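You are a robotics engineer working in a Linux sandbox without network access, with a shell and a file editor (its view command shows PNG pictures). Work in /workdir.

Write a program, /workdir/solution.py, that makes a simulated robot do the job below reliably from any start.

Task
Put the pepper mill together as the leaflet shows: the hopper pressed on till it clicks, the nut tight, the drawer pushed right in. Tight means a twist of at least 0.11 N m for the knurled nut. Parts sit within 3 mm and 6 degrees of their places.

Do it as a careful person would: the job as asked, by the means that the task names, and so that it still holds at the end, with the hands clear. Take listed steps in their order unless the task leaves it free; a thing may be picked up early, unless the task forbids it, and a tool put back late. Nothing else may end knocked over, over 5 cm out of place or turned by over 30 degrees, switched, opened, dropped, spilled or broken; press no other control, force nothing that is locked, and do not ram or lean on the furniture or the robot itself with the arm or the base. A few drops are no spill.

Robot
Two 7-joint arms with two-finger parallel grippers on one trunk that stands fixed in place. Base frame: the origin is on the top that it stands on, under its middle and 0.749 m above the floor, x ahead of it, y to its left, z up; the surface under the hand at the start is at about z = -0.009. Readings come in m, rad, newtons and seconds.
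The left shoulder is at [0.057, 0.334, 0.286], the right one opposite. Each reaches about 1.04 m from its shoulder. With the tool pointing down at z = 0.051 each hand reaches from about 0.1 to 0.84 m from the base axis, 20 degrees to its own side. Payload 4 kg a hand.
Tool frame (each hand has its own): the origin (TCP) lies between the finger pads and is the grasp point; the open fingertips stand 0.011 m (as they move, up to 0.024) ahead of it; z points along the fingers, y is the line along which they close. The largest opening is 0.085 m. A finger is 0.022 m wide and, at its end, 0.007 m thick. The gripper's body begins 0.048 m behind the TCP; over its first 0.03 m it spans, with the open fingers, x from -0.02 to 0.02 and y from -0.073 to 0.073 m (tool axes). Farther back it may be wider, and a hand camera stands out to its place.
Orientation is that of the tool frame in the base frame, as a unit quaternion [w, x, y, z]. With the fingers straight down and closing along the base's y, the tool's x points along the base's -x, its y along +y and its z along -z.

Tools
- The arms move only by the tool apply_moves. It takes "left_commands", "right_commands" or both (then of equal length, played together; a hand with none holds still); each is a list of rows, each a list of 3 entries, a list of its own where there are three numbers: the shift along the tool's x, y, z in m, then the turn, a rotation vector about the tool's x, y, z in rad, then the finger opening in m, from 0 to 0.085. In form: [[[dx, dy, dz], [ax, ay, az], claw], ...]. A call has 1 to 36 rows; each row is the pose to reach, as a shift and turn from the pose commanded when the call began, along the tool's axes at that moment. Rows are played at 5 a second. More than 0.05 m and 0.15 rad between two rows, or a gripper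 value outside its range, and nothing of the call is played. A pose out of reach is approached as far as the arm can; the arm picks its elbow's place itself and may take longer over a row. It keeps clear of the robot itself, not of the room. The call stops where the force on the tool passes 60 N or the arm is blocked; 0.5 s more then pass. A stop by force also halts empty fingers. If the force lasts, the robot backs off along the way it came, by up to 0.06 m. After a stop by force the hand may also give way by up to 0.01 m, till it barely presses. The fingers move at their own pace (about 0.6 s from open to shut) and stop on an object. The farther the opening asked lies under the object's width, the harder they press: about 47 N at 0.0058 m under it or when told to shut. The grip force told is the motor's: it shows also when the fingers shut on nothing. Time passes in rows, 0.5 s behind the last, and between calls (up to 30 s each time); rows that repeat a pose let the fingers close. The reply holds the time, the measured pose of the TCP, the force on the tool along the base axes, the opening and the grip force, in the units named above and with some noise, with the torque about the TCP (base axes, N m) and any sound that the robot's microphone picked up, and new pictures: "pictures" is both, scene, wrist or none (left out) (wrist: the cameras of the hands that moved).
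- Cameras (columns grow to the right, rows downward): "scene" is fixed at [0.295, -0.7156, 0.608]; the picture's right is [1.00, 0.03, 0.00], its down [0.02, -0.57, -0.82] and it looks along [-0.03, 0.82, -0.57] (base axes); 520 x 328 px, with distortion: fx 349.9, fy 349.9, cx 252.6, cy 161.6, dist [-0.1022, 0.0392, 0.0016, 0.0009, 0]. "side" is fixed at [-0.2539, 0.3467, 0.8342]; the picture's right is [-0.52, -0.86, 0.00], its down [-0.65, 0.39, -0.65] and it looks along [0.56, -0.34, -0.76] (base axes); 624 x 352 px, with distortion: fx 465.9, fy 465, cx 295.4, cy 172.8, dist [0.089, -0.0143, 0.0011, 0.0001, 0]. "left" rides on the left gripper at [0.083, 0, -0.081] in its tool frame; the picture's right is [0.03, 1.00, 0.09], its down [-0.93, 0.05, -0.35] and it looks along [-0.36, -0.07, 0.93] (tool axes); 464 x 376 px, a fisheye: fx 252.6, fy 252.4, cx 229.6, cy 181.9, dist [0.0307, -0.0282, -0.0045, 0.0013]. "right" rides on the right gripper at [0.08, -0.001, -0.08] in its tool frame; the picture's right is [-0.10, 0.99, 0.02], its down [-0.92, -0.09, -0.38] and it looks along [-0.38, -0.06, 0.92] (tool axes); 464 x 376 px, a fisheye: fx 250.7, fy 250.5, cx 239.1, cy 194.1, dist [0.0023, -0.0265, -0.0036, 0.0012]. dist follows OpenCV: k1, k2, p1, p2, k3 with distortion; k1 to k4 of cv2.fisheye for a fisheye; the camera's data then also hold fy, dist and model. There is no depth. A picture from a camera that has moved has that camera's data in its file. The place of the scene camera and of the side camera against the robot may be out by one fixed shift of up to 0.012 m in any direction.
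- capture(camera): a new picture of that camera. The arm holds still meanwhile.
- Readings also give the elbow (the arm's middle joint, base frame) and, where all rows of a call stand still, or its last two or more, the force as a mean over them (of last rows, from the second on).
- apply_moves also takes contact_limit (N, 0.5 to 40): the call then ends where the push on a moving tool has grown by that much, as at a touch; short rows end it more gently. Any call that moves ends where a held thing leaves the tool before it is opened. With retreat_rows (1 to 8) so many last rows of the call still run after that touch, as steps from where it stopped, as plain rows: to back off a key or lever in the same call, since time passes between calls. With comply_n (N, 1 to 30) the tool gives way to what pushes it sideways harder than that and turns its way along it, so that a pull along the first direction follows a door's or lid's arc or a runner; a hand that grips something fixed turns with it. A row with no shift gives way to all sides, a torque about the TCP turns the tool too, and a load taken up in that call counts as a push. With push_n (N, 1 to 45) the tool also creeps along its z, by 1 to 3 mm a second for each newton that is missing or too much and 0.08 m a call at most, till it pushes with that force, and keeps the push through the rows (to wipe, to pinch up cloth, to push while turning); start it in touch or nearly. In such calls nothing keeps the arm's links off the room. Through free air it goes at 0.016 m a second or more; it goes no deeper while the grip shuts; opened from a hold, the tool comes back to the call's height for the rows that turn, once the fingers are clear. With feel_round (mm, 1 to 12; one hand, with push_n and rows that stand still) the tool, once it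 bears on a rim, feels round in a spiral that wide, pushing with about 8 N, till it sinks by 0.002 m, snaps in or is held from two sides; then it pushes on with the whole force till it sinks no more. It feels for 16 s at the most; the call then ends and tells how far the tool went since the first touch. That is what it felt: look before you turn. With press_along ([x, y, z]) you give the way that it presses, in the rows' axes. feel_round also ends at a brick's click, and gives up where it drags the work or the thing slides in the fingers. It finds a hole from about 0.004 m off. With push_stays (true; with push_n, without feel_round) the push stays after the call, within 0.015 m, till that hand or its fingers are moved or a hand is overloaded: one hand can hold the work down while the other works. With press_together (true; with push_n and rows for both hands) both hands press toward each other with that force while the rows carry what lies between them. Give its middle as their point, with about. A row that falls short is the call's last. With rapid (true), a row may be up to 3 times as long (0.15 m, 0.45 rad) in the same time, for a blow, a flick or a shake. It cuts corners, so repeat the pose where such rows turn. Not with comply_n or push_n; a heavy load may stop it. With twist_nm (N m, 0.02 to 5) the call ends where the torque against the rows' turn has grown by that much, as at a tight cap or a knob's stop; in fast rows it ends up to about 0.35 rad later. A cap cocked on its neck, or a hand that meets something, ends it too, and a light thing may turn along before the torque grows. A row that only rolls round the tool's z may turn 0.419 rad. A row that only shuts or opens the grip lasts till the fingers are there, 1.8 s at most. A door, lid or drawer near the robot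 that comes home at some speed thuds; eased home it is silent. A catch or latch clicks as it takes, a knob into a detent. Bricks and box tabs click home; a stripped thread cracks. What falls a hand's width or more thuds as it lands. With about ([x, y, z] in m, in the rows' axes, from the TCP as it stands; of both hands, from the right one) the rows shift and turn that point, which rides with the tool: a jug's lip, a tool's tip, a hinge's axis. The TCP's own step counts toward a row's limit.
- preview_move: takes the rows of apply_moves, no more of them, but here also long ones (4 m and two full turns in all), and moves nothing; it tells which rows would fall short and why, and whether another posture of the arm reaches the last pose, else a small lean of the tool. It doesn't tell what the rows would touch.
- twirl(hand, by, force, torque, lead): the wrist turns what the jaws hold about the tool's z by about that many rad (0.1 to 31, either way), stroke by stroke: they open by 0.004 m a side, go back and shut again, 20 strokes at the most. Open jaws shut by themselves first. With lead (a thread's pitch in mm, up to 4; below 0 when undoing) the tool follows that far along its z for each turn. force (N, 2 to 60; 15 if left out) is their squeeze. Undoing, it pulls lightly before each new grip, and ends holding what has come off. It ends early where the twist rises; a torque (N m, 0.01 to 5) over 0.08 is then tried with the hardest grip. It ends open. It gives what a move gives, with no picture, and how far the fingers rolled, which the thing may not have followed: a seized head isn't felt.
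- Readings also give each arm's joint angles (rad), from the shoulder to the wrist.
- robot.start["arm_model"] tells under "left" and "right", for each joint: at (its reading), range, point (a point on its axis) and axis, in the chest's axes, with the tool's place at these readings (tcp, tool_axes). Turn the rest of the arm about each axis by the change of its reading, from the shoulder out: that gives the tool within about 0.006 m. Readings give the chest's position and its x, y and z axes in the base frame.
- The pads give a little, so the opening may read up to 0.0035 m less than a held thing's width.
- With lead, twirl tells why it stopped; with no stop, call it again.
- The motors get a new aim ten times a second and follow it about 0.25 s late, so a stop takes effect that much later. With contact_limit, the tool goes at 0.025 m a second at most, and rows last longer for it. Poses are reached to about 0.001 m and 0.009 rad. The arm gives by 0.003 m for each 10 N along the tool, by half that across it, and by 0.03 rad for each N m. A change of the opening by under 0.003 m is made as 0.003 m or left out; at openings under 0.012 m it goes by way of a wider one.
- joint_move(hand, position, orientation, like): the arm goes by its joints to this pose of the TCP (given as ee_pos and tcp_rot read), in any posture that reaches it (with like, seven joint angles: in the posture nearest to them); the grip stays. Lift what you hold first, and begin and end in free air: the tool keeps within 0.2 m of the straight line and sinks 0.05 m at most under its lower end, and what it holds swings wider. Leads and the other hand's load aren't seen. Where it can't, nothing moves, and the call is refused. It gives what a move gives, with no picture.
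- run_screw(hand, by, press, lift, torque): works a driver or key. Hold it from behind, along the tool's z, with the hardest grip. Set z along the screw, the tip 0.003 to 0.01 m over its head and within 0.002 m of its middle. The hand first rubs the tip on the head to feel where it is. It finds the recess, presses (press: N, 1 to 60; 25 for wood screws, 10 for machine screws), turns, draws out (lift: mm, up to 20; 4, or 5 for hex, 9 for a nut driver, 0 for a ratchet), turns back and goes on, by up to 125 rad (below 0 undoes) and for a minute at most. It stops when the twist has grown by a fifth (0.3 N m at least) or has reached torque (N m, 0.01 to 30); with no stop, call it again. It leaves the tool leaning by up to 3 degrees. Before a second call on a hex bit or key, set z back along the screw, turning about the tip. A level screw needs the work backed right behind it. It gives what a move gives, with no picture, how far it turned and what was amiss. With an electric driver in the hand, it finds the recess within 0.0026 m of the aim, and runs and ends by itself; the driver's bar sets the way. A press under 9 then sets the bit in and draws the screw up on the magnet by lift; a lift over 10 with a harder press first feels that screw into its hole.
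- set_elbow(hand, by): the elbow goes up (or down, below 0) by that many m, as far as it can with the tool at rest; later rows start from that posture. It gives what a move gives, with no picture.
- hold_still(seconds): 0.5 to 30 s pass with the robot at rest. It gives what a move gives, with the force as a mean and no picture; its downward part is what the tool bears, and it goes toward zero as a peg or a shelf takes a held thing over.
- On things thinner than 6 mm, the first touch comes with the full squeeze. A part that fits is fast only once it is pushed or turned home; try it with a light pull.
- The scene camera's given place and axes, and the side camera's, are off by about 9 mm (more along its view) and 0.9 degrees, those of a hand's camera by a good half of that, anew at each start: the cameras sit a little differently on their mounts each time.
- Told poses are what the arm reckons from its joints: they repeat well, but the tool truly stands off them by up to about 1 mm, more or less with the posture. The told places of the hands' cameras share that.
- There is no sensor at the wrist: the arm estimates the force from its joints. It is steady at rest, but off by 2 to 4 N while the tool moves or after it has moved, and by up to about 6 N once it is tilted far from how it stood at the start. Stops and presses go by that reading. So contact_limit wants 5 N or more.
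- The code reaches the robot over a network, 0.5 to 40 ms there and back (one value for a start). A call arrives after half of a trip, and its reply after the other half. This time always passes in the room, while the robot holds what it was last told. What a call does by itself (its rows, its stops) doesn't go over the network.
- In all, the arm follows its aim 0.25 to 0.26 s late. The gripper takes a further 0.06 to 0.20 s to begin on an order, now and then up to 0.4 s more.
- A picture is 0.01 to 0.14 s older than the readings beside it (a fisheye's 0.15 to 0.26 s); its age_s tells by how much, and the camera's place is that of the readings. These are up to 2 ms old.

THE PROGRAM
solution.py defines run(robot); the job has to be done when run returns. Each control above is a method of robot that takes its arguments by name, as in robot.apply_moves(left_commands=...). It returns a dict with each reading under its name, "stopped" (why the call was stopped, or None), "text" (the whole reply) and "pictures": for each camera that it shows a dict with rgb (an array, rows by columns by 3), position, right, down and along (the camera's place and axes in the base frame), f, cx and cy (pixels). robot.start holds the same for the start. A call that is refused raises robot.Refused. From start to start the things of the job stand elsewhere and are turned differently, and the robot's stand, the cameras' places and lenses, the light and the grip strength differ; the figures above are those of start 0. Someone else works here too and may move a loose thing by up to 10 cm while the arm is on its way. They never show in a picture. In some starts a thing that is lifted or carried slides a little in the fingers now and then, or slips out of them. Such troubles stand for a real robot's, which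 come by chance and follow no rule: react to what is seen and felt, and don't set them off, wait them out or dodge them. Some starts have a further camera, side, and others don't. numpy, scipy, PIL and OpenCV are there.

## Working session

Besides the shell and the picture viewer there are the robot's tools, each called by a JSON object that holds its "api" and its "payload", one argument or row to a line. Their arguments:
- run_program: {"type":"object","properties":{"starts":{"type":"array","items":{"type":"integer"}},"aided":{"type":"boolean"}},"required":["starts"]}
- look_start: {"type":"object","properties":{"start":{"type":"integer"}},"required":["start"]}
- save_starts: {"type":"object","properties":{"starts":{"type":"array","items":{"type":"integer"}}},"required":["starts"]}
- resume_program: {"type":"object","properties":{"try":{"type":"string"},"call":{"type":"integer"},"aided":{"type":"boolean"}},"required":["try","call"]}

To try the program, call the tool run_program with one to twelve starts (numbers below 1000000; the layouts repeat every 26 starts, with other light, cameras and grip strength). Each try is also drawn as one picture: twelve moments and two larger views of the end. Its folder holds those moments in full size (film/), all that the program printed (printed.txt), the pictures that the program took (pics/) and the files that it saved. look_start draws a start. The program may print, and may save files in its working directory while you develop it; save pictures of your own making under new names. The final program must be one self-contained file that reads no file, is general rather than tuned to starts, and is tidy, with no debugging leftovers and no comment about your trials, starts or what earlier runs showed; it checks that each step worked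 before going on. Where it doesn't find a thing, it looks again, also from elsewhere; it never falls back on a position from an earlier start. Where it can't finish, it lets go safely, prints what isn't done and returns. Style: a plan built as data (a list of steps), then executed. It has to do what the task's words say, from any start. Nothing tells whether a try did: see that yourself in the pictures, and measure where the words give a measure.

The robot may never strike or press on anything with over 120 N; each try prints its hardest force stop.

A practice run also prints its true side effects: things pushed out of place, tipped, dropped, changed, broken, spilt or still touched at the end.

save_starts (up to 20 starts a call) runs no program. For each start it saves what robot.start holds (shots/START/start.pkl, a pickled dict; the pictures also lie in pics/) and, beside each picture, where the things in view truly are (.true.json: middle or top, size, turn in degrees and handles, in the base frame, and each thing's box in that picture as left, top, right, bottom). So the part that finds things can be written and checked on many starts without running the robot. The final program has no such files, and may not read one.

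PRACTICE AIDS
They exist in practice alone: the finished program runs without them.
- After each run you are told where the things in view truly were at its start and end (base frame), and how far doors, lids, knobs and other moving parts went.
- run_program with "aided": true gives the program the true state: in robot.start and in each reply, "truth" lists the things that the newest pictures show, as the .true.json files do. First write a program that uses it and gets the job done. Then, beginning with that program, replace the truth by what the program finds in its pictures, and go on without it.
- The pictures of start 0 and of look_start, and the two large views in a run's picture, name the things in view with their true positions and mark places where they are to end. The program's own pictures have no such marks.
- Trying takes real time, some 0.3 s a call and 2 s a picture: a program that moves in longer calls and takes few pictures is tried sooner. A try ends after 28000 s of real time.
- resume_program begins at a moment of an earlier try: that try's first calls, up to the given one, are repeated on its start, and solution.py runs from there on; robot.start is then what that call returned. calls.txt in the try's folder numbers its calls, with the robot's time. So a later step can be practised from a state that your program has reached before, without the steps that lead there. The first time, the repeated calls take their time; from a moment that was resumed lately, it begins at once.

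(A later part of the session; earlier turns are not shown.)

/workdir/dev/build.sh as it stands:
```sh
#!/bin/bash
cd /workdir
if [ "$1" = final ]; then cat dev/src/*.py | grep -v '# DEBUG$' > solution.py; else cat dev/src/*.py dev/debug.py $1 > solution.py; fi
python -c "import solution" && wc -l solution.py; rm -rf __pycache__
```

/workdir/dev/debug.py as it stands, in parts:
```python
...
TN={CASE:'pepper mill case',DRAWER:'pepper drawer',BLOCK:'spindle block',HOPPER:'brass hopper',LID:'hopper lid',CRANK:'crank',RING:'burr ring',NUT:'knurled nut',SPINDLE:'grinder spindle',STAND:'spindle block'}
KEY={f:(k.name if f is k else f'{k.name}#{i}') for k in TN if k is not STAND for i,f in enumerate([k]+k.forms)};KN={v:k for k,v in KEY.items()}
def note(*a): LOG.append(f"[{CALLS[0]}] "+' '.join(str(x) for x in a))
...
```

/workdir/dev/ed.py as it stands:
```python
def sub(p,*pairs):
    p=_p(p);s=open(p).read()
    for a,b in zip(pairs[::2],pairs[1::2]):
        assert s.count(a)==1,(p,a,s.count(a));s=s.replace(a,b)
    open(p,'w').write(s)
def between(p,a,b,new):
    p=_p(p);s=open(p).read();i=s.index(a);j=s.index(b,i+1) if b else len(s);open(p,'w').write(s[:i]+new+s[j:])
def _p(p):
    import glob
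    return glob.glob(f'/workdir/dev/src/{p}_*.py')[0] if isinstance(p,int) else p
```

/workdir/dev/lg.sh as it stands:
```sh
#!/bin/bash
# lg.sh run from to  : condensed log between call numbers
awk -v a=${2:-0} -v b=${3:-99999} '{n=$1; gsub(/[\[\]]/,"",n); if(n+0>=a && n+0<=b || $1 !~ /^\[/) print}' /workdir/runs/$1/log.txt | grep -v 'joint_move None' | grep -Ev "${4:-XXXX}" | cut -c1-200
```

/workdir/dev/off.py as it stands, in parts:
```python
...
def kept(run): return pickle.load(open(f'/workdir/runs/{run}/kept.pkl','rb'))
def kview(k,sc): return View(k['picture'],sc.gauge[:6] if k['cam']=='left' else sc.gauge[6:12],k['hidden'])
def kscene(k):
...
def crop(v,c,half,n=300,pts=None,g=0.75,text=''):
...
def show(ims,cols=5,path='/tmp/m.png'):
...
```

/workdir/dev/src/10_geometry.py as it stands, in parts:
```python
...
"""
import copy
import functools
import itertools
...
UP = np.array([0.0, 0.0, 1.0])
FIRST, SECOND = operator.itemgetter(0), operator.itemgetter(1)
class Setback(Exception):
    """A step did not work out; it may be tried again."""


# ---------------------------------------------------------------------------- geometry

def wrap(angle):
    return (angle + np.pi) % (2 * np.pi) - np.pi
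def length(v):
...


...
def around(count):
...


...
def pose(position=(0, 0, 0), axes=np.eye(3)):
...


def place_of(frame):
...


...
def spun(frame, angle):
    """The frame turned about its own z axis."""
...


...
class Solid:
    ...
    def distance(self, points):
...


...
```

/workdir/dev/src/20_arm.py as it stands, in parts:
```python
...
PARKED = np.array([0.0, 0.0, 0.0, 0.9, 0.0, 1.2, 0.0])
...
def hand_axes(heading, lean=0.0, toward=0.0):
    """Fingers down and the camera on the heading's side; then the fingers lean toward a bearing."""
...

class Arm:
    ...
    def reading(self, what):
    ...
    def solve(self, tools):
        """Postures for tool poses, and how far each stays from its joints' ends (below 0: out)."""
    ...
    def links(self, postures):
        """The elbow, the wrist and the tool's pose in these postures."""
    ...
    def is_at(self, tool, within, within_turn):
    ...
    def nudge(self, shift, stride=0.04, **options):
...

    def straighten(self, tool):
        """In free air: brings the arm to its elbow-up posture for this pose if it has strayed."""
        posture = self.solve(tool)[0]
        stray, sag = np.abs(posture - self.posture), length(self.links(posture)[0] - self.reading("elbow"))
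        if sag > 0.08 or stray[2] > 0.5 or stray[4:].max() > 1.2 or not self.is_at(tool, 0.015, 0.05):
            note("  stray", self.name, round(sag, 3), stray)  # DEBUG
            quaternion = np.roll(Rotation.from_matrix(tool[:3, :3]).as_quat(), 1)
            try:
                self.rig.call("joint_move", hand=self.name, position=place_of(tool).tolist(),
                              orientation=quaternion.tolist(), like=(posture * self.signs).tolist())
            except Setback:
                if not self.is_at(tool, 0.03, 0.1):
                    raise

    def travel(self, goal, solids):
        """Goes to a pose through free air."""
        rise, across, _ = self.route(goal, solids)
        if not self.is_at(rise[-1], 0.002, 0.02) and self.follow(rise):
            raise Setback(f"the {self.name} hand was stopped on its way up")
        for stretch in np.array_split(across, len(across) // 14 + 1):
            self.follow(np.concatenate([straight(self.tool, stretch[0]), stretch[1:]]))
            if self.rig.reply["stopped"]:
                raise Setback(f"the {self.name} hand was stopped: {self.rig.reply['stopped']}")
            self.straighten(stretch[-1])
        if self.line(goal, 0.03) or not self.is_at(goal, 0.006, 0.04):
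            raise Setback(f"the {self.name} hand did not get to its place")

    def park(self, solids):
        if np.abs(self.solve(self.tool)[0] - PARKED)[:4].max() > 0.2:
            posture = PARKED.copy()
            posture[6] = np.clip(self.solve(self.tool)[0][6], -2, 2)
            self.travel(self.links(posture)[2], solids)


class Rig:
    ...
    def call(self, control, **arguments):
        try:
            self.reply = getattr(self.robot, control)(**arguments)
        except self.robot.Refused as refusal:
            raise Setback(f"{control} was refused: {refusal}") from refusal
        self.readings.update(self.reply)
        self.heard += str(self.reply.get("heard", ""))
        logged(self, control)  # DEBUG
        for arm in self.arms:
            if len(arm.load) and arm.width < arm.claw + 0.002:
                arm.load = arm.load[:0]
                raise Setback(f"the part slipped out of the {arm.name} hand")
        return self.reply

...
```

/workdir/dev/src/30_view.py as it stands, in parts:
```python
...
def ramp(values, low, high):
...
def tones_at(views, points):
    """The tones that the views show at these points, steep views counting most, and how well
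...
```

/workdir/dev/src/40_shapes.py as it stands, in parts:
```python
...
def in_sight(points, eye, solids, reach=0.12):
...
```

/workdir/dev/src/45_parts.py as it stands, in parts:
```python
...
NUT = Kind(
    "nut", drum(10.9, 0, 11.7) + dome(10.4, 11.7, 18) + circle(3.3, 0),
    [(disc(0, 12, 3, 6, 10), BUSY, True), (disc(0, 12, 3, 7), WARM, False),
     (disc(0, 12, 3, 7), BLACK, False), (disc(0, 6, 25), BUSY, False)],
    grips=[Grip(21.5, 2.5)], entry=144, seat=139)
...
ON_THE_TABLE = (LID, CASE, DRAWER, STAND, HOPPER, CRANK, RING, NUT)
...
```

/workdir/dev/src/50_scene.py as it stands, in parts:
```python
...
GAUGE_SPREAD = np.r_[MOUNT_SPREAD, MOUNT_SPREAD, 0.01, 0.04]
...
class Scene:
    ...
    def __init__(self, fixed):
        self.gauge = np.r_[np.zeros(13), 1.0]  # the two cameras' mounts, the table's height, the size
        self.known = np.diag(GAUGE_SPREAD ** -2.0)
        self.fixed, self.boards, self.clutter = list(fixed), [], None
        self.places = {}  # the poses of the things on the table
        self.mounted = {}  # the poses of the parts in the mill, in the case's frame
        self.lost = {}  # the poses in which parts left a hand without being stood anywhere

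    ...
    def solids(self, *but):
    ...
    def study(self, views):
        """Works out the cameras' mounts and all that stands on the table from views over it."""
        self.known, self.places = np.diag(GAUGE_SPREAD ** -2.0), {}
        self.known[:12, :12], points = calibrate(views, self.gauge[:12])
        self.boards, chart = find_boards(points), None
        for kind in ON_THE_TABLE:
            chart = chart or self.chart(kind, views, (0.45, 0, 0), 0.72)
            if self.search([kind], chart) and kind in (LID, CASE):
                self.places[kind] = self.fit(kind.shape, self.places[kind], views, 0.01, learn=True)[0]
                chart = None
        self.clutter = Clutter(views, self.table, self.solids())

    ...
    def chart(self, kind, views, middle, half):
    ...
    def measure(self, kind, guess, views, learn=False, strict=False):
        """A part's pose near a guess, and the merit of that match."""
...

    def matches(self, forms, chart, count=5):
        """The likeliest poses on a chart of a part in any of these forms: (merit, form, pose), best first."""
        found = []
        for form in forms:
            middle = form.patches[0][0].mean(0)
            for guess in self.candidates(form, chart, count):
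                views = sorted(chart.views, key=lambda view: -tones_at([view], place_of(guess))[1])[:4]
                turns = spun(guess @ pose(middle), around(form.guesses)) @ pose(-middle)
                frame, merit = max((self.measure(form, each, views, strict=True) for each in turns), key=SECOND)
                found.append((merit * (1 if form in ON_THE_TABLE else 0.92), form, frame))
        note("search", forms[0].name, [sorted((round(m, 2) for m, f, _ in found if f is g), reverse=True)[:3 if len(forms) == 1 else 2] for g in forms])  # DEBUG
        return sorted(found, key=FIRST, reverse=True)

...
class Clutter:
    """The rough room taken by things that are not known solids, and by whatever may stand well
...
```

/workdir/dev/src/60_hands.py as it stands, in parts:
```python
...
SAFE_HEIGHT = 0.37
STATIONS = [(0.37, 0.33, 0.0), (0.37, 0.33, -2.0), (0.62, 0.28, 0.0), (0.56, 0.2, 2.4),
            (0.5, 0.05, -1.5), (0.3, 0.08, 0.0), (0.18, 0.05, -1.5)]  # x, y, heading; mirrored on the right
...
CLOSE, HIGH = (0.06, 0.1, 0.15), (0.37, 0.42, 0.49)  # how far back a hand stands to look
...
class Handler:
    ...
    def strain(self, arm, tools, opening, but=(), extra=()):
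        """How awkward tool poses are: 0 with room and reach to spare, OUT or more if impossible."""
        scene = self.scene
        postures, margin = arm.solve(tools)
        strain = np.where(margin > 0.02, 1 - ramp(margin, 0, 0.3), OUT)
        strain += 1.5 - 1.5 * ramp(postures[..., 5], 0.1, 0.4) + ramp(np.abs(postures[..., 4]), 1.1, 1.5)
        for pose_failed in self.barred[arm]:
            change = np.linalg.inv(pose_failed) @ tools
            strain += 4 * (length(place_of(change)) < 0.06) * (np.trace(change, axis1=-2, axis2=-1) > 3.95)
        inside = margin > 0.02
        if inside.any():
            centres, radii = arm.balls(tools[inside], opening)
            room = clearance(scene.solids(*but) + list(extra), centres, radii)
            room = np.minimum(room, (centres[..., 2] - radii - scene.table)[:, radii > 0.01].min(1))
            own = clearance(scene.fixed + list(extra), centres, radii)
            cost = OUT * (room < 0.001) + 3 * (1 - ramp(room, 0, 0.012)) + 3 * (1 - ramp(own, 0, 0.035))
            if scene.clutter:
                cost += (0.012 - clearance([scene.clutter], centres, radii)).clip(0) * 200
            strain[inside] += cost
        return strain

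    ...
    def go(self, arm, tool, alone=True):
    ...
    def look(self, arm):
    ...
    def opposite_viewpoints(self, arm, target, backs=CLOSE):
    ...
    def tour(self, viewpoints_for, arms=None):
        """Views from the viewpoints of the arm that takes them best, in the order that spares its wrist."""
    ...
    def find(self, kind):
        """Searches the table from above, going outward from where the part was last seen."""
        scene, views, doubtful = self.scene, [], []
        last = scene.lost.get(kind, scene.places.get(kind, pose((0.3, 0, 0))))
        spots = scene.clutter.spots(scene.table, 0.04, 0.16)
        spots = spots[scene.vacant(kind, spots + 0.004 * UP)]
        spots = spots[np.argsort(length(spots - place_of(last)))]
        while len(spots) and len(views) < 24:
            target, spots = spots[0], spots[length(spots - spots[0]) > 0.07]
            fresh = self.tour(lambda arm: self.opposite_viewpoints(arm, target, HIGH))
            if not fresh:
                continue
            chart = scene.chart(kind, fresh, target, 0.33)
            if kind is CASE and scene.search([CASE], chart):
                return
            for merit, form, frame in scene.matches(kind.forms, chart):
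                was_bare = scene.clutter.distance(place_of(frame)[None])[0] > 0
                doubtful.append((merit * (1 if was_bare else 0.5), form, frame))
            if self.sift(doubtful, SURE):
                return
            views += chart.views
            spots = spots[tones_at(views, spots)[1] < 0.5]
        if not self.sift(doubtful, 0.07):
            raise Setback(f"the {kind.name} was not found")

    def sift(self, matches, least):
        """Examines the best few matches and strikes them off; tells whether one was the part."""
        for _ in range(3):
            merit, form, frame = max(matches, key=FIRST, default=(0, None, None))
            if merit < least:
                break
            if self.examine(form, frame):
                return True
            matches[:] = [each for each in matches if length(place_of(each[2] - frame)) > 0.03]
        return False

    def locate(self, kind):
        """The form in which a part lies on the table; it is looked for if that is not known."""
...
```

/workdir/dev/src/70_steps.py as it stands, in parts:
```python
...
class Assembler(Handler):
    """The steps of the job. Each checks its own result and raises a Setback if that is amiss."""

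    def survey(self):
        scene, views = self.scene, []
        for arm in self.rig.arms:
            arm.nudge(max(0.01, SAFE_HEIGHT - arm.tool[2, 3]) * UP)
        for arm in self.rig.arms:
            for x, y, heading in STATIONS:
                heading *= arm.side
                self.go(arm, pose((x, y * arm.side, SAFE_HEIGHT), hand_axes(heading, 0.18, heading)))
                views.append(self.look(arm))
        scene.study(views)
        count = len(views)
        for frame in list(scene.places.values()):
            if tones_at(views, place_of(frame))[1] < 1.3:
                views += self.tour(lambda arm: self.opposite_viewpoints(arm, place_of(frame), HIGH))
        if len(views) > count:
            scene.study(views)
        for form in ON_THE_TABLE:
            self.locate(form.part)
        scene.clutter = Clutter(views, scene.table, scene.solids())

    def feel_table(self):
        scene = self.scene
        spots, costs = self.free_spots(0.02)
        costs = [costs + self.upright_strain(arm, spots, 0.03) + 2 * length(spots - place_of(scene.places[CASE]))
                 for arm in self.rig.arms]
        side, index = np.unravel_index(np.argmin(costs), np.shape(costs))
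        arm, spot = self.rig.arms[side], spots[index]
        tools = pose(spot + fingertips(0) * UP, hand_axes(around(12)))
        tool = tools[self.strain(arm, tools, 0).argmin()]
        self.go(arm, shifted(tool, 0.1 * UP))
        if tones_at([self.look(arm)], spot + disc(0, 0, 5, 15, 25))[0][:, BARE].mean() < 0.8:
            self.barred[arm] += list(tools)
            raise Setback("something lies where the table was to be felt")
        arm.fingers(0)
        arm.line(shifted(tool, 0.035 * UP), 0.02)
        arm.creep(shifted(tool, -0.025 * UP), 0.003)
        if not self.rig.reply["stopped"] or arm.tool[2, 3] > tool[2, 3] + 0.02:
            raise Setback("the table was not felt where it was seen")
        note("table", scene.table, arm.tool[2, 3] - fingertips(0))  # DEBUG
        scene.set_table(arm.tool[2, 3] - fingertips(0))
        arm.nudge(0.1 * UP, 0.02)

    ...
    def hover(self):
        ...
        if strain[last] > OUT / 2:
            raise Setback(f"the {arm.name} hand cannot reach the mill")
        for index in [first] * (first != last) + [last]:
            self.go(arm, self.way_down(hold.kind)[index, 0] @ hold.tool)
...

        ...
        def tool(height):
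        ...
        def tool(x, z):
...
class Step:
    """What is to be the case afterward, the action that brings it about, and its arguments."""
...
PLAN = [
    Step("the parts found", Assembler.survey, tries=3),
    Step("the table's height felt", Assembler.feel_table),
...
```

```bash
cd /workdir; dev/lg.sh 029_start1 | cut -c1-190 | head -60; for s in 4 6 15; do dev/lg.sh 029_start$s 0 999 "search|track|==" | grep '^\[' | cut -c1-150; done
```

```text
[0] == the parts found 0.0 0
[14]   stray left 0.045 [0.42 0.02 0.6  0.02 0.17 0.02 0.16]
[20]   stray left 0.058 [0.23 0.04 0.66 0.01 0.38 0.03 0.22]
[25]   stray left 0.068 [0.27 0.06 0.57 0.02 0.3  0.02 0.2 ]
[47]   stray right 0.038 [0.37 0.01 0.53 0.02 0.15 0.02 0.14]
[53]   stray right 0.058 [0.24 0.03 0.65 0.02 0.36 0.02 0.22]
[58]   stray right 0.069 [0.29 0.05 0.59 0.   0.31 0.   0.2 ]
[68] search lid [[0.57, 0.1, 0.07]]
[68] search case [[0.27, 0.01, 0.01]]
[68] search drawer [[0.38, 0.05, 0.03]]
[68] search spindle in its block [[0.5, 0.07, 0.07]]
[68] search hopper [[0.45, 0.14, 0.07]]
[68] search crank [[0.33, 0.03, 0.03]]
[68] search burr ring [[0.4, 0.11, 0.08]]
[68] search nut [[0.13, 0.05, 0.05]]
[72]   stray left 0.03 [0.61 0.03 0.51 0.02 0.1  0.01 0.08]
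[80] search lid [[0.7, 0.08, 0.07]]
[80] search case [[0.27, 0.01, 0.01]]
[80] search drawer [[0.37, 0.06, 0.05]]
[80] search spindle in its block [[0.5, 0.08, 0.07]]
[80] search hopper [[0.45, 0.13, 0.07]]
[80] search crank [[0.33, 0.03, 0.03]]
[80] search burr ring [[0.34, 0.12, 0.08]]
[80] search nut [[0.13, 0.09, 0.08]]
[81]   stray left 0.023 [0.46 0.03 0.51 0.01 0.05 0.   0.05]
[86]   stray left 0.079 [0.5  0.09 0.76 0.02 0.26 0.03 0.23]
[90] search nut [[0.42, 0.14], [0.33, 0.25], [0.17, 0.09]]
[95]   stray right 0.26 [1.78 0.51 1.01 0.02 0.04 0.14 0.97]
[97]   > apply_moves None ['right hand out of reach, approached as far as the arm can']  204.2
[97] !! the right hand did not get to its place
[97] == the parts found 204.2 97
[100]   stray right 0.236 [1.93 0.52 1.02 0.02 0.64 0.2  0.73]
[118]   stray left 0.041 [0.17 0.02 0.64 0.   0.43 0.03 0.16]
[120]   > apply_moves None ['left hand out of reach, approached as far as the arm can']  242.3
[120]   stray left 0.046 [0.06 0.1  0.02 0.17 0.01 0.19 0.73]
[120] !! joint_move was refused: it found no way there; nothing moved
[120] == the parts found 242.3 120
[121]   > apply_moves None ['left hand out of reach, approached as far as the arm can']  243.1
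[137]   stray left 0.035 [0.16 0.01 0.55 0.02 0.35 0.01 0.14]
[139]   > apply_moves None ['left hand out of reach, approached as far as the arm can']  268.0
[139]   stray left 0.038 [0.01 0.09 0.15 0.17 0.11 0.18 0.68]
[139] !! joint_move was refused: it found no way there; nothing moved
[139] == the hands clear 268.0 139
[141] cpu 47.069988753000004
[49]   stray right 0.048 [0.21 0.02 0.56 0.02 0.32 0.01 0.19]
[54]   stray right 0.067 [0.28 0.06 0.58 0.01 0.3  0.01 0.2 ]
[70] table -0.006657100675505316 -0.005378306008897448
[82]   stray left 0.073 [0.35 0.03 0.52 0.01 0.36 0.05 0.33]
[88]   err case [0.52 0.13 1.07] -90.5
[88] shades [0.06465539339404619, 0.6417798112306587, 0.050244470971011694, -0.11395749116467849]
[88]   err case [0.52 0.13 1.07] -0.5
[88] places [(array([0.38, 0.07]), 1.91, -1.12, 'right'), (array([0.35, 0.08]), 1.91, 0.47, 'right')]
[88] hold spindle in its block ('right', 0.0, 10, 0.0) 0.48
[91]   stray left 0.019 [0.47 0.   0.56 0.02 0.12 0.   0.1 ]
[100]   stray right 0.077 [0.59 0.08 0.71 0.02 0.34 0.04 0.37]
[103] hold spindle in its block ('right', 0.0, 10, 0.0) 0.48
[105]   stray right 0.06 [0.58 0.04 0.71 0.02 0.32 0.03 0.38]
[108]   err spindle in its block [0.17 0.53 0.9 ] 179.3
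[114] grip spindle in its block 8.8 9.5 [ 0.85 -0.32 -0.35]
[115] hover 0.0 0.0 15 3
[115] cpu 27.43019223
[3]   > apply_moves None ['right hand out of reach, approached as far as the arm can']  4.5
[3]   stray right 0.33 [0.64 0.81 2.35 0.25 1.52 0.85 5.06]
[18]   stray left 0.056 [0.26 0.03 0.59 0.01 0.31 0.02 0.19]
[25]   stray left 0.079 [0.36 0.07 0.67 0.01 0.33 0.   0.22]
[36]   stray left 0.007 [0.54 0.01 0.54 0.01 0.   0.01 0.  ]
[51]   stray right 0.049 [0.23 0.02 0.53 0.01 0.3  0.02 0.18]
[58]   stray right 0.078 [0.36 0.07 0.66 0.02 0.32 0.   0.22]
[69]   stray right 0.009 [0.54 0.02 0.52 0.03 0.02 0.01 0.01]
[78] table -0.00202115360381964 -0.0010783060088974498
[81]   stray left 0.084 [0.37 0.05 0.58 0.02 0.39 0.05 0.34]
[88]   stray left 0.104 [0.29 0.09 0.63 0.02 0.51 0.08 0.32]
[94]   err case [0.86 0.27 0.76] -90.3
[94] shades [0.047336467322305995, 0.747609079977867, 0.04259872156446913, -0.1405547353800086]
[94]   err case [0.86 0.27 0.76] -0.3
[94] places [(array([ 0.31, -0.13]), 1.67, -0.24, 'left'), (array([ 0.33, -0.12]), 1.67, 0.42, 'left')]
[94] hold spindle in its block ('left', 0.0, 10, 0.0) 0.0
[101] hold spindle in its block ('left', 0.0, 10, 0.0) 0.0
[104]   err spindle in its block [ 1.35  0.13 -0.21] 89.5
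[110] grip spindle in its block 9.7 10.3 [ 0.35  0.43 -0.12]
[111] hover 0.0 0.0 16 4
[111] cpu 25.797177506999997
[18]   stray left 0.063 [0.29 0.03 0.65 0.02 0.36 0.02 0.22]
[25]   stray left 0.077 [0.35 0.07 0.65 0.01 0.32 0.   0.23]
[36]   stray left 0.007 [0.54 0.02 0.54 0.01 0.   0.   0.01]
[48]   stray right 0.067 [0.35 0.04 0.67 0.01 0.35 0.04 0.23]
[53]   stray right 0.043 [0.18 0.01 0.5  0.02 0.28 0.01 0.17]
[58]   stray right 0.069 [0.28 0.06 0.58 0.02 0.3  0.02 0.2 ]
[74] table -0.010013835648471426 -0.002378306008897449
[86]   stray left 0.099 [0.51 0.07 0.73 0.01 0.44 0.08 0.45]
[92]   err case [-0.37  0.53  1.28] 90.3
[92] shades [0.04486335325975107, -0.10488819614192064, 0.06671182074683397, 0.6714863095683172]
[92]   err case [-0.37  0.53  1.28] 0.3
[92] places [(array([0.31, 0.09]), -1.57, -1.08, 'right'), (array([0.3 , 0.08]), -1.57, 0.84, 'right')]
[92] hold spindle in its block ('right', 0.0, 10, 0.0) 0.62
[94]   stray left 0.021 [0.44 0.01 0.53 0.01 0.13 0.01 0.11]
[104]   stray right 0.07 [0.67 0.08 0.78 0.02 0.27 0.02 0.29]
[107] hold spindle in its block ('right', 0.0, 10, 0.0) 0.61
[112]   err spindle in its block [-0.03 -0.3   0.54] 90.1
[118] grip spindle in its block 9.1 9.8 [-0.27  0.05 -0.49]
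[119] hover 0.0 0.0 13 1
[119] cpu 26.554166893
```

```bash
cd /workdir; sed -n 88,104p runs/029_start1/calls.txt | cut -c1-220; ls runs/029_start1/film
```

```text
88 182.9 s apply_moves
89 183.7 s apply_moves
90 183.7 s capture
91 189.5 s apply_moves
92 191.8 s apply_moves
93 193.3 s apply_moves
94 196.3 s apply_moves
95 202.4 s apply_moves
96 203.2 s joint_move
97 204.2 s apply_moves
98 204.9 s apply_moves
99 205.7 s apply_moves
100 208.5 s apply_moves
101 214.2 s joint_move
102 217.1 s apply_moves
103 217.8 s apply_moves
104 220.1 s apply_moves
00_0s.png
01_18s.png
02_34s.png
03_45s.png
04_63s.png
05_78s.png
06_95s.png
07_135s.png
08_177s.png
09_202s.png
10_241s.png
11_271s.png
```

View /workdir/runs/029_start1/film.png

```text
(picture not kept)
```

```bash
cd /workdir; cat > /tmp/v.py <<'E'
exec(open('/workdir/dev/off.py').read())
K=kept('029_start1');print([(i,k['call'],k['cam'][0],k['tool'][:3,3]) for i,k in enumerate(K) if 68<k['call']<100])
ks=[k for k in K if 80<k['call']<=90];A,sc=kscene(ks[-1]);V=[kview(k,sc) for k in ks]
print({k.name:f[:2,3] for k,f in sc.places.items()})
M=sc.matches(NUT.forms,sc.chart(NUT,V,(0.3,0,0),0.33))
for m,f,F in M[:5]: print(round(m,2),KEY[f],F[:3,3])
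show([crop(v,place_of(F),0.05,200) for m,f,F in M[:4] for v in V],4)
E
python /tmp/v.py
```

```text
[(14, 76, 'l', array([0.24, 0.5 , 0.37])), (15, 80, 'l', array([0.24, 0.5 , 0.37])), (16, 85, 'l', array([ 0.32, -0.02,  0.37])), (17, 90, 'l', array([ 0.32, -0.02,  0.37]))]
{'lid': array([0.32, 0.02]), 'case': array([0.13, 0.12]), 'drawer': array([0.32, 0.15]), 'spindle in its block': array([ 0.15, -0.06]), 'hopper': array([0.29, 0.29]), 'crank': array([ 0.25, -0.21]), 'burr ring': array([0.24, 0.5 ])}
0.42 nut [ 0.59 -0.06 -0.  ]
0.32 nut#2 [-0.   -0.34 -0.  ]
0.25 nut#2 [ 0.59 -0.06 -0.  ]
0.18 nut#2 [ 0.19  0.11 -0.  ]
0.18 nut#3 [ 0.   -0.33 -0.  ]
```

View /tmp/m.png

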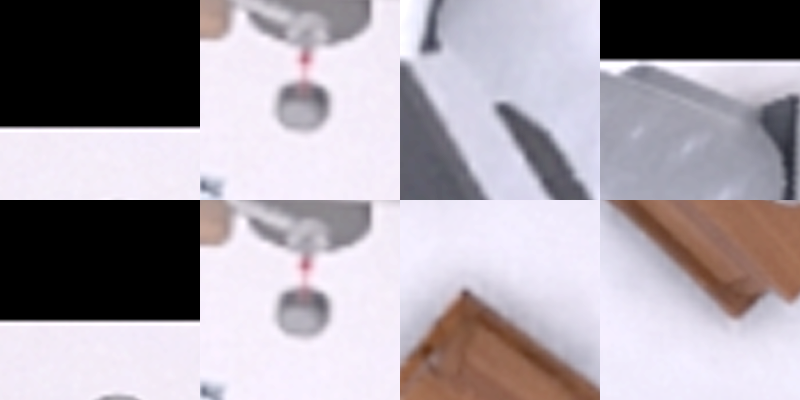

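```bash
cd /workdir; python - <<'E'
exec(open('dev/ed.py').read())
sub(70,"for index in [first] * (first != last) + [last]:","for index in dict.fromkeys((first, last)):")
between(50,'''                views = sorted(chart.views, key=lambda view: -tones_at''','''        note("search"''','''                views = self.views_on(place_of(guess) + 0.01 * UP, chart.views)[:4]
                if views:
                    turns = spun(guess @ pose(middle), around(form.guesses)) @ pose(-middle)
                    frame, merit = max((self.measure(form, each, views, strict=True) for each in turns), key=SECOND)
                    merit *= (1 if form in ON_THE_TABLE else 0.92) * len(views[:2]) / len(chart.views[:2])
                    found.append((merit, form, frame))
''')
sub(50,'''    def matches(self, forms''','''    def views_on(self, point, views):
        """Those of the views that show a point, the steepest first."""
        weights = {view: tones_at([view], point)[1] for view in views
                   if in_sight(point[None], view.place, self.fixed + self.boards, 0.4)[0]}
        return sorted(filter(weights.get, weights), key=weights.get, reverse=True)

    def matches(self, forms''',
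'''        if merit < least:
            return False
        if form.sides == 4''','''        if merit < least:
            if form and not set(form.part.forms) & set(self.places):
                self.lost.setdefault(form.part, frame)
            return False
        if form.sides == 4''',"# the poses in which parts left a hand without being stood anywhere","# where to begin looking for the parts whose poses are not known")
sub(60,'''                was_bare = scene.clutter.distance(place_of(frame)[None])[0] > 0
                doubtful.append((merit * (1 if was_bare else 0.5), form, frame))''','''                likely = length(place_of(frame - last)[:2]) < 0.03 or scene.clutter.distance(place_of(frame)[None]) > 0
                doubtful.append((merit * (1 if likely else 0.5), form, frame))''',
'''        for pose_failed in''','''        strain += 3 * ramp(np.abs(postures[..., 0]), 1.9, 2.6)
        for pose_failed in''')
between(20,'    def straighten(','    def travel(','''    def sag(self, posture):
        return length(self.links(posture)[0] - self.reading("elbow"))

    def straighten(self, tool):
        """In free air: brings the arm to its elbow-up posture for this pose if it has strayed."""
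        posture = self.solve(tool)[0]
        stray = np.abs(posture - self.posture)
        if self.sag(posture) < 0.08 and stray[2] < 0.5 and stray[4:].max() < 1.2 and self.is_at(tool, 0.015, 0.05):
            return
        if self.sag(posture) > 0.13 or stray.max() > 1: note("  stray", self.name, round(self.sag(posture), 3), stray)  # DEBUG
        quaternion = np.roll(Rotation.from_matrix(tool[:3, :3]).as_quat(), 1)
        for lift in (0.0, 0.08, 0.16):
            with contextlib.suppress(Refusal):
                self.rig.call("joint_move", hand=self.name, position=(place_of(tool) + lift * UP).tolist(),
                              orientation=quaternion.tolist(), like=(posture * self.signs).tolist())
                return
            with contextlib.suppress(Refusal):
                self.rig.call("set_elbow", hand=self.name, by=0.1)
            note("  refused", self.name, round(self.sag(posture), 3), posture - self.posture)  # DEBUG
        if not self.is_at(tool, 0.03, 0.1):
            raise Setback(f"the {self.name} arm found no way")

''')
sub(20,'''        for stretch in np.array_split(across, len(across) // 14 + 1):''','''        swing = np.ptp(self.solve(across)[0][:, 0])
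        for stretch in np.array_split(across, min(len(across), int(max(len(across) / 14, swing / 0.7)) + 1)):''',
'''        if np.abs(self.solve(self.tool)[0] - PARKED)[:4].max() > 0.2:''','''        if np.abs(self.solve(self.tool)[0] - PARKED)[:4].max() > 0.2 or self.sag(PARKED) > 0.15:''',
'''raise Setback(f"{control} was refused''','''CALLS[0] += 1  # DEBUG
            raise Refusal(f"{control} was refused''')
sub(10,"import copy\n","import contextlib\nimport copy\n",'''it may be tried again."""
''','''it may be tried again."""


class Refusal(Setback):
    """The robot would not carry out a call."""
''')
between(70,'    def survey(self):','    def feel_table(','''    def survey(self):
        scene, views = self.scene, []
        for arm in self.rig.arms:
            arm.nudge(max(0.01, SAFE_HEIGHT - arm.tool[2, 3]) * UP)
        for arm, (x, y, heading) in itertools.product(self.rig.arms, STATIONS):
            with contextlib.suppress(Setback):
                axes = hand_axes(heading * arm.side, 0.18, heading * arm.side)
                self.go(arm, pose((x, y * arm.side, SAFE_HEIGHT), axes))
                views.append(self.look(arm))
        scene.study(views)
        for frame in list(scene.places.values()):
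            if tones_at(views, place_of(frame))[1] < 1.3:
                views = views + self.tour(lambda arm: self.opposite_viewpoints(arm, place_of(frame), HIGH))
        if views is not scene.overview:
            scene.study(views)

    def find_parts(self):
        for form in ON_THE_TABLE:
            self.locate(form.part)
        self.scene.clutter = Clutter(self.scene.overview, self.scene.table, self.scene.solids())

''')
sub(70,'''    Step("the parts found", Assembler.survey, tries=3),''','''    Step("the table surveyed", Assembler.survey, tries=3),
    Step("the parts found", Assembler.find_parts, tries=4),''')
sub(50,"        self.fixed, self.boards, self.clutter = list(fixed), [], None","        self.fixed, self.boards, self.clutter, self.overview = list(fixed), [], None, []",
"self.known, self.places = np.diag(GAUGE_SPREAD ** -2.0), {}","self.known, self.places, self.overview = np.diag(GAUGE_SPREAD ** -2.0), {}, views")
sub('dev/t9.py',"PLAN[2]","PLAN[2]")
E
dev/build.sh
```

```text
2149 solution.py
```

{"api": "run_program", "payload": {
  "starts": [1],
  "aided": true
}}

```text
start 1: the program ran to its end; ended at 1235 s after 736 calls; force stops 0; side effects: none; picture: runs/030_start1/film.png
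truly, at the start (base frame, m): pepper mill case middle [0.128, 0.125, 0.035], turned -134.0 degrees; grinder spindle middle [0.148, -0.064, 0.047], turned -67.0 degrees; burr ring middle [0.24, 0.499, 0.005], turned -100.0 degrees; hopper lid middle [0.315, 0.02, 0.001], turned 100.0 degrees; crank middle [0.221, -0.196, 0.012], turned 151.0 degrees; pepper drawer middle [0.326, 0.149, 0.013], turned 84.0 degrees; brass hopper middle [0.292, 0.292, 0.012], turned -1.0 degrees; knurled nut middle [0.159, 0.209, 0.004], turned 117.0 degrees; pepper mill leaflet middle [0.525, -0.001, 0.139], turned -98.0 degrees; spindle block middle [0.148, -0.064, 0.005], turned -120.0 degrees
truly, at the end (base frame, m): pepper mill case middle [0.176, 0.075, 0.035], turned 136.0 degrees; grinder spindle middle [0.175, 0.075, 0.092], turned -85.0 degrees; burr ring middle [0.176, 0.075, 0.075], turned 19.0 degrees; hopper lid middle [0.175, 0.075, 0.114], turned -172.0 degrees; crank middle [0.144, 0.073, 0.133], turned -174.0 degrees; pepper drawer middle [0.326, 0.149, 0.013], turned 84.0 degrees; brass hopper middle [0.176, 0.075, 0.092], turned 121.0 degrees; knurled nut middle [0.159, 0.209, 0.004], turned 117.0 degrees
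the case in reach of both hands: the part slipped out of the right hand
the nut on the thread: the right hand did not get to its place
the nut on the thread: the nut was not where it had been seen
the nut on the thread: the nut has moved
the nut on the thread: the nut has moved
the nut on the thread: the nut has moved
the nut on the thread: the nut has moved
the nut on the thread: the nut has moved
the nut on the thread: the nut has moved
Not done: the nut on the thread; the nut tight; the crank pointing as on the leaflet; the drawer in its opening; the drawer right in
```

```bash
cd /workdir; dev/lg.sh 030_start1 81 999 "track case|err case" | cut -c1-160 | awk 'length>0' | head -150
```

```text
[93] search nut [[0.08, 0.04], [0.1], [0.07, 0.04]]
[100] search nut [[0.12, 0.1], [0.12, 0.11], [0.09, 0.06]]
[111]   stray right 0.143 [0.85 0.06 0.39 0.01 0.05 0.05 0.5 ]
[115] search nut [[0.06, 0.06], [0.06], [0.04, 0.03]]
[124] search nut [[0.07, 0.05], [0.07, 0.03], [0.04, 0.03]]
[138] search nut [[0.18, 0.11], [0.2, 0.2], [0.17, 0.07]]
[153] search nut [[0.04, 0.03], [0.07, 0.06], [0.06, 0.03]]
[153] == the table's height felt 288.6 153
[164] table -0.004833104115671062 -0.0045783060088974495
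[165] == the case in reach of both hands 317.2 165
[183] shades [0.0660973440662182, 0.6864701246481101, 0.07034380787871901, -0.1484023501718641]
[183] places [(array([0.13, 0.13]), 2.37, 111.47, 'right'), (array([0.17, 0.08]), -0.78, 1.57, 'right')]
[183] hold case ('right', 0.0, 32, 0.0) 0.0
[191] hold case ('right', 0.0, 32, 0.0) 0.0
[203] grip case 31.7 32.1 [-0.57 -0.38 -0.33]
[205]   > apply_moves stopped in row 13 (right hand): the held thing left the tool; the commanded pose is now the measured one []  [0.16 0.1  0.12] 381.2
[205] !! the part slipped out of the right hand
[205] == the case in reach of both hands 381.2 205
[218] search case [[0.55, 0.01, 0.01]]
[240] shades [0.6965571203612421, 0.047350606145648705, -0.10621987765802902, 0.031541310555353495]
[240] places [(array([0.14, 0.08]), 0.79, 2.79, 'right'), (array([0.17, 0.08]), 0.79, 1.5, 'right')]
[240] hold case ('right', 0.0, 32, 0.0) 0.0
[248] hold case ('right', 0.0, 32, 0.0) 0.0
[257] grip case 31.7 32.1 [ 0.23  0.41 -0.89]
[278] shades [0.687579689533637, 0.05200527734418909, -0.11454562902131675, 0.03256569860603742]
[278] places [(array([0.18, 0.07]), 0.8, -0.39, 'right'), (array([0.17, 0.08]), 0.8, 1.39, 'right')]
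[278] == the spindle in the case 494.6 278
[278] hold spindle in its block ('right', 0.0, 10, 0.0) 0.36
[285] track spindle in its block 2 0.46 [-0.31  0.33]
[285] hold spindle in its block ('right', 0.0, 10, 0.0) 0.35
[289] track spindle in its block 1 0.61 [ 0.23 -0.15]
[289]   err spindle in its block [-0.1   0.78  0.37] -179.6
[295] grip spindle in its block 9.6 10.0 [ 0.16 -0.16 -0.25]
[296] hover 0.0 0.0 12 0
[301]   in hand 54 spindle [-1.   -0.37  0.13] tilt 0
[301] load spindle 1.5 -0.0 0.33 0.33
[307]   in hand 55 spindle [1.06 0.6  0.32] tilt 0
[307] load spindle 1.9 -0.0 0.3 0.3
[313] lower spindle [0. 0. 0.] 0.0 0.1 [-0.51  0.24] [-1.5 -0.7  4.4]
[315] == the burr ring in the case 551.4 315
[315] hold burr ring None 14.0
[315] hold burr ring ('left', 0.15, 32.5, 0.0) 2.62
[324]   stray left 0.149 [0.64 0.14 0.92 0.02 0.64 0.12 0.75]
[328] track burr ring 2 0.23 [ 0.76 -0.29]
[328] hold burr ring ('left', 0.15, 32.5, 0.0) 2.61
[332] track burr ring 1 0.53 [-0.37  0.25]
[332]   err burr ring [0.27 0.02 0.31] 
[338] grip burr ring 32.4 32.6 [-0.45  0.12  0.18]
[349] hold burr ring ('right', 0.0, 32.5, 0.0) 0.0
[360]   stray right 0.16 [0.59 0.18 0.85 0.02 0.79 0.19 0.76]
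[363] track burr ring 2 0.45 [-0.39 -0.17]
[363] hold burr ring ('right', 0.0, 32.5, 0.0) 0.0
[365]   stray right 0.149 [0.63 0.14 0.9  0.03 0.77 0.2  0.78]
[368] track burr ring 1 0.42 [0.25 0.32]
[368]   err burr ring [ 0.65 -0.07 -0.1 ] 
[374] grip burr ring 33.1 32.6 [ 0.26  0.21 -0.09]
[375] hover 0.0 0.0 16 4
[379]   in hand 62 burr ring [0.53 0.07 0.38] tilt 0
[379] load burr ring -0.2 0.0 0.42 0.41
[385]   in hand 63 burr ring [-1.19  0.25 -0.51] tilt 0
[385] load burr ring 0.5 0.0 0.52 0.52
[391] lower burr ring [0. 0. 0.] 1.05 -0.0 [0.24 0.36] [-2.4 -0.7  0.2]
[393] == the hopper on the case 682.5 393
[393] hold hopper ('right', 0.0, 56.5, 0.0) 0.0
[401] track hopper 2 0.28 [-0.82 -0.35]
[401] hold hopper ('right', 0.0, 56.5, 0.0) 0.0
[404] track hopper 1 0.68 [0.68 0.79]
[404]   err hopper [ 0.21 -0.21  0.38] 
[410] grip hopper 55.2 56.7 [-0.01 -0.    0.09]
[411] hover 0.0 0.0 16 4
[416]   in hand 67 hopper [0.17 0.27 0.64] tilt 0
[416] load hopper 0.0 -0.0 0.5 0.5
[421]   in hand 68 hopper [-0.87  0.47  0.44] tilt 0
[421] load hopper 0.2 -0.0 0.48 0.48
[427] lower hopper [0. 0. 0.] 1.05 1.8 [0.24 0.57] [-2.  -0.3  2.2]
[429] == the hopper clicked home 734.7 429
[445] touch 113 2.3144169556237046 stopped in row 13 (right hand): the force on the tool changed by as much as was asked; the commanded pose now lies on the row
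[446] press 15  131.6 45.1
[447] press 25  131.1 45.6
[448]   > apply_moves None [] snap 765.0
[448] press 35 snap 130.1 46.300000000000004
[449]   > apply_moves stopped in row 4 (right hand): the held thing left the tool; the commanded pose is now the measured one []  766.0
[449] == the lid on the hopper 766.0 449
[449] hold lid ('right', 0.0, 57, 0.0) 0.0
[458] track lid 2 0.61 [-0.08  0.47]
[458] hold lid ('right', 0.0, 57, 0.0) 0.0
[460]   stray right 0.141 [0.51 0.12 0.79 0.02 0.73 0.18 0.68]
[463] track lid 1 0.53 [-0.07  0.02]
[463]   err lid [0.45 0.38 0.37] 
[469] table felt 0.08178540413482198
[474] grip lid 56.9 57.2 [-0.2  -0.27 -0.58]
[475] hover 0.0 0.0 16 4
[479]   in hand 74 lid [ 0.46 -0.24  0.37] tilt 0
[479] load lid -0.3 -0.0 0.43 0.43
[484]   in hand 75 lid [-0.49 -0.15  0.67] tilt 0
[484] load lid 0.1 -0.0 0.51 0.51
[490] lower lid [0. 0. 0.] 1.05 1.4 [-0.66 -0.8 ] [-0.7 -2.7  1.2]
[492] == the crank on the spindle's square 826.8 492
[492] hold crank ('left', 0.0, 20.5, 0.0) 5.0
[506] track crank 2 0.29 [ 0.52 -0.52]
[506] hold crank ('left', 0.0, 20.5, 0.0) 5.04
[511] track crank 1 0.62 [ 0.35 -0.27]
[511]   err crank [ 1.37 -1.2   0.35] -0.7
[517] table felt 0.2874783479357712
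[522] grip crank 19.9 20.6 [0.29 0.38 0.28]
[523] hover 0.0 0.0 23 11
[530]   in hand 79 crank [ 1.34 -0.92  0.39] tilt 0
[530] load crank -1.4 -0.2 0.46 0.39
[535]   in hand 80 crank [ 2.   -0.29  0.05] tilt 0
[535] load crank -2.2 -0.6 0.42 0.42
[541] lower crank [0. 0. 0.] 1.98 5.5 [ 0.28 -0.16] [ 1.5 -0.2 -0.6]
[542]   in hand 81 crank [ 1.46 -0.57 -2.02] tilt 0
[542] load crank 0.4 0.7 0.41 0.34
[549] lower crank [0. 0. 0.] 2.08 5.5 [ 0.68 -0.05] [1.6 0.1 0.7]
[550]   in hand 82 crank [ 2.18 -0.14 -2.01] tilt 0
[550] load crank -0.1 0.6 0.38 0.33
[557] lower crank [0. 0. 0.] 2.18 5.2 [ 0.49 -0.23] [0.2 0.5 1.7]
[558]   in hand 83 crank [ 1.41  0.23 -2.4 ] tilt 0
[558] load crank 0.1 0.4 0.43 0.33
[565] lower crank [0. 0. 0.] 2.28 4.9 [ 0.69 -0.21] [-0.7 -1.1  2.4]
[566]   in hand 84 crank [ 2.23  0.1  -1.65] tilt 0
[566] load crank 0.2 0.4 0.4 0.33
[573] lower crank [0. 0. 0.] 2.38 4.5 [ 0.69 -0.29] [1.  0.4 0.4]
[574]   in hand 85 crank [ 2.14  0.3  -1.  ] tilt 3
[574] load crank -1.3 -4.2 0.4 0.31
[576] == the nut on the thread 939.6 576
[576] hold nut None 14.0
[576] hold nut ('left', 0.45, 21.5, 1.5) 6.6
[585] track nut 2 0.04 [-2.44 -3.21]
[585] search nut [[0.08, 0.04, 0.03]]
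[594] search nut [[0.12, 0.08], [0.2, 0.1], [0.09, 0.04]]
[600]   stray right 0.256 [1.78 0.5  1.02 0.02 0.04 0.14 0.96]
[602]   > apply_moves None ['right hand out of reach, approached as far as the arm can']  990.4
[602] !! the right hand did not get to its place
[602] == the nut on the thread 990.4 602
[602] hold nut None 14.0
[602] hold nut ('left', 0.45, 21.5, 1.5) 6.6
[603]   stray right 0.237 [1.95 0.53 1.02 0.03 0.68 0.21 0.73]
[616] track nut 2 0.04 [-1.74 -2.36]
[616] search nut [[0.14, 0.04, 0.03]]
[625] search nut [[0.11, 0.08], [0.16], [0.06, 0.01]]
[632] search nut [[0.4, 0.11], [0.21, 0.21], [0.22, 0.1]]
[648] search nut [[0.05, 0.04], [0.08, 0.08], [0.06, 0.02]]
[648] !! the nut was not where it had been seen
[648] == the nut on the thread 1073.9 648
[648] hold nut None 14.0
[648] hold nut ('left', 0.45, 21.5, 1.5) 6.69
[656] track nut 2 0.06 [0.04 0.01]
[656] search nut [[0.14, 0.07, 0.05]]
[656] hold nut ('left', 0.3, 21.5, 1.5) 7.21
```

```bash
cd /workdir; cat > /tmp/v.py <<'E'
exec(open('/workdir/dev/off.py').read())
ims=[]
for run,a,b in (('030_start1',137,153),('030_start1',580,585),('030_start1',656,662)):
    for k in kept(run):
        if a<=k['call']<=b: A,sc=kscene(k);ims.append(crop(kview(k,sc),k['truth'][TN[NUT]]['centre'],0.028,170,text=str(k['call'])))
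for run,b,c in (('028_start15',44,48),('028_start20',33,37)):
    for k in kept(run)[b:c]: A,sc=kscene(k);t=k['truth'][TN[NUT]];ims.append(crop(kview(k,sc),t['centre'],0.028,170,text=f"tilt {t['tilt']}"))
for run in ('024_start0','024_start2','024_start3','024_start4','024_start7','023_start9'):
    n=0
    for k in kept(run):
        t=k['truth'].get(TN[NUT])
        if t and not k['held'] and t['centre'][2]<0.03 and length(k['tool'][:3,3]-t['centre'])<0.09 and n<2:
            A,sc=kscene(k);ims.append(crop(kview(k,sc),t['centre'],0.028,170,text=run));n+=1
show(ims,8)
E
python /tmp/v.py
```

```text
(no output)
```

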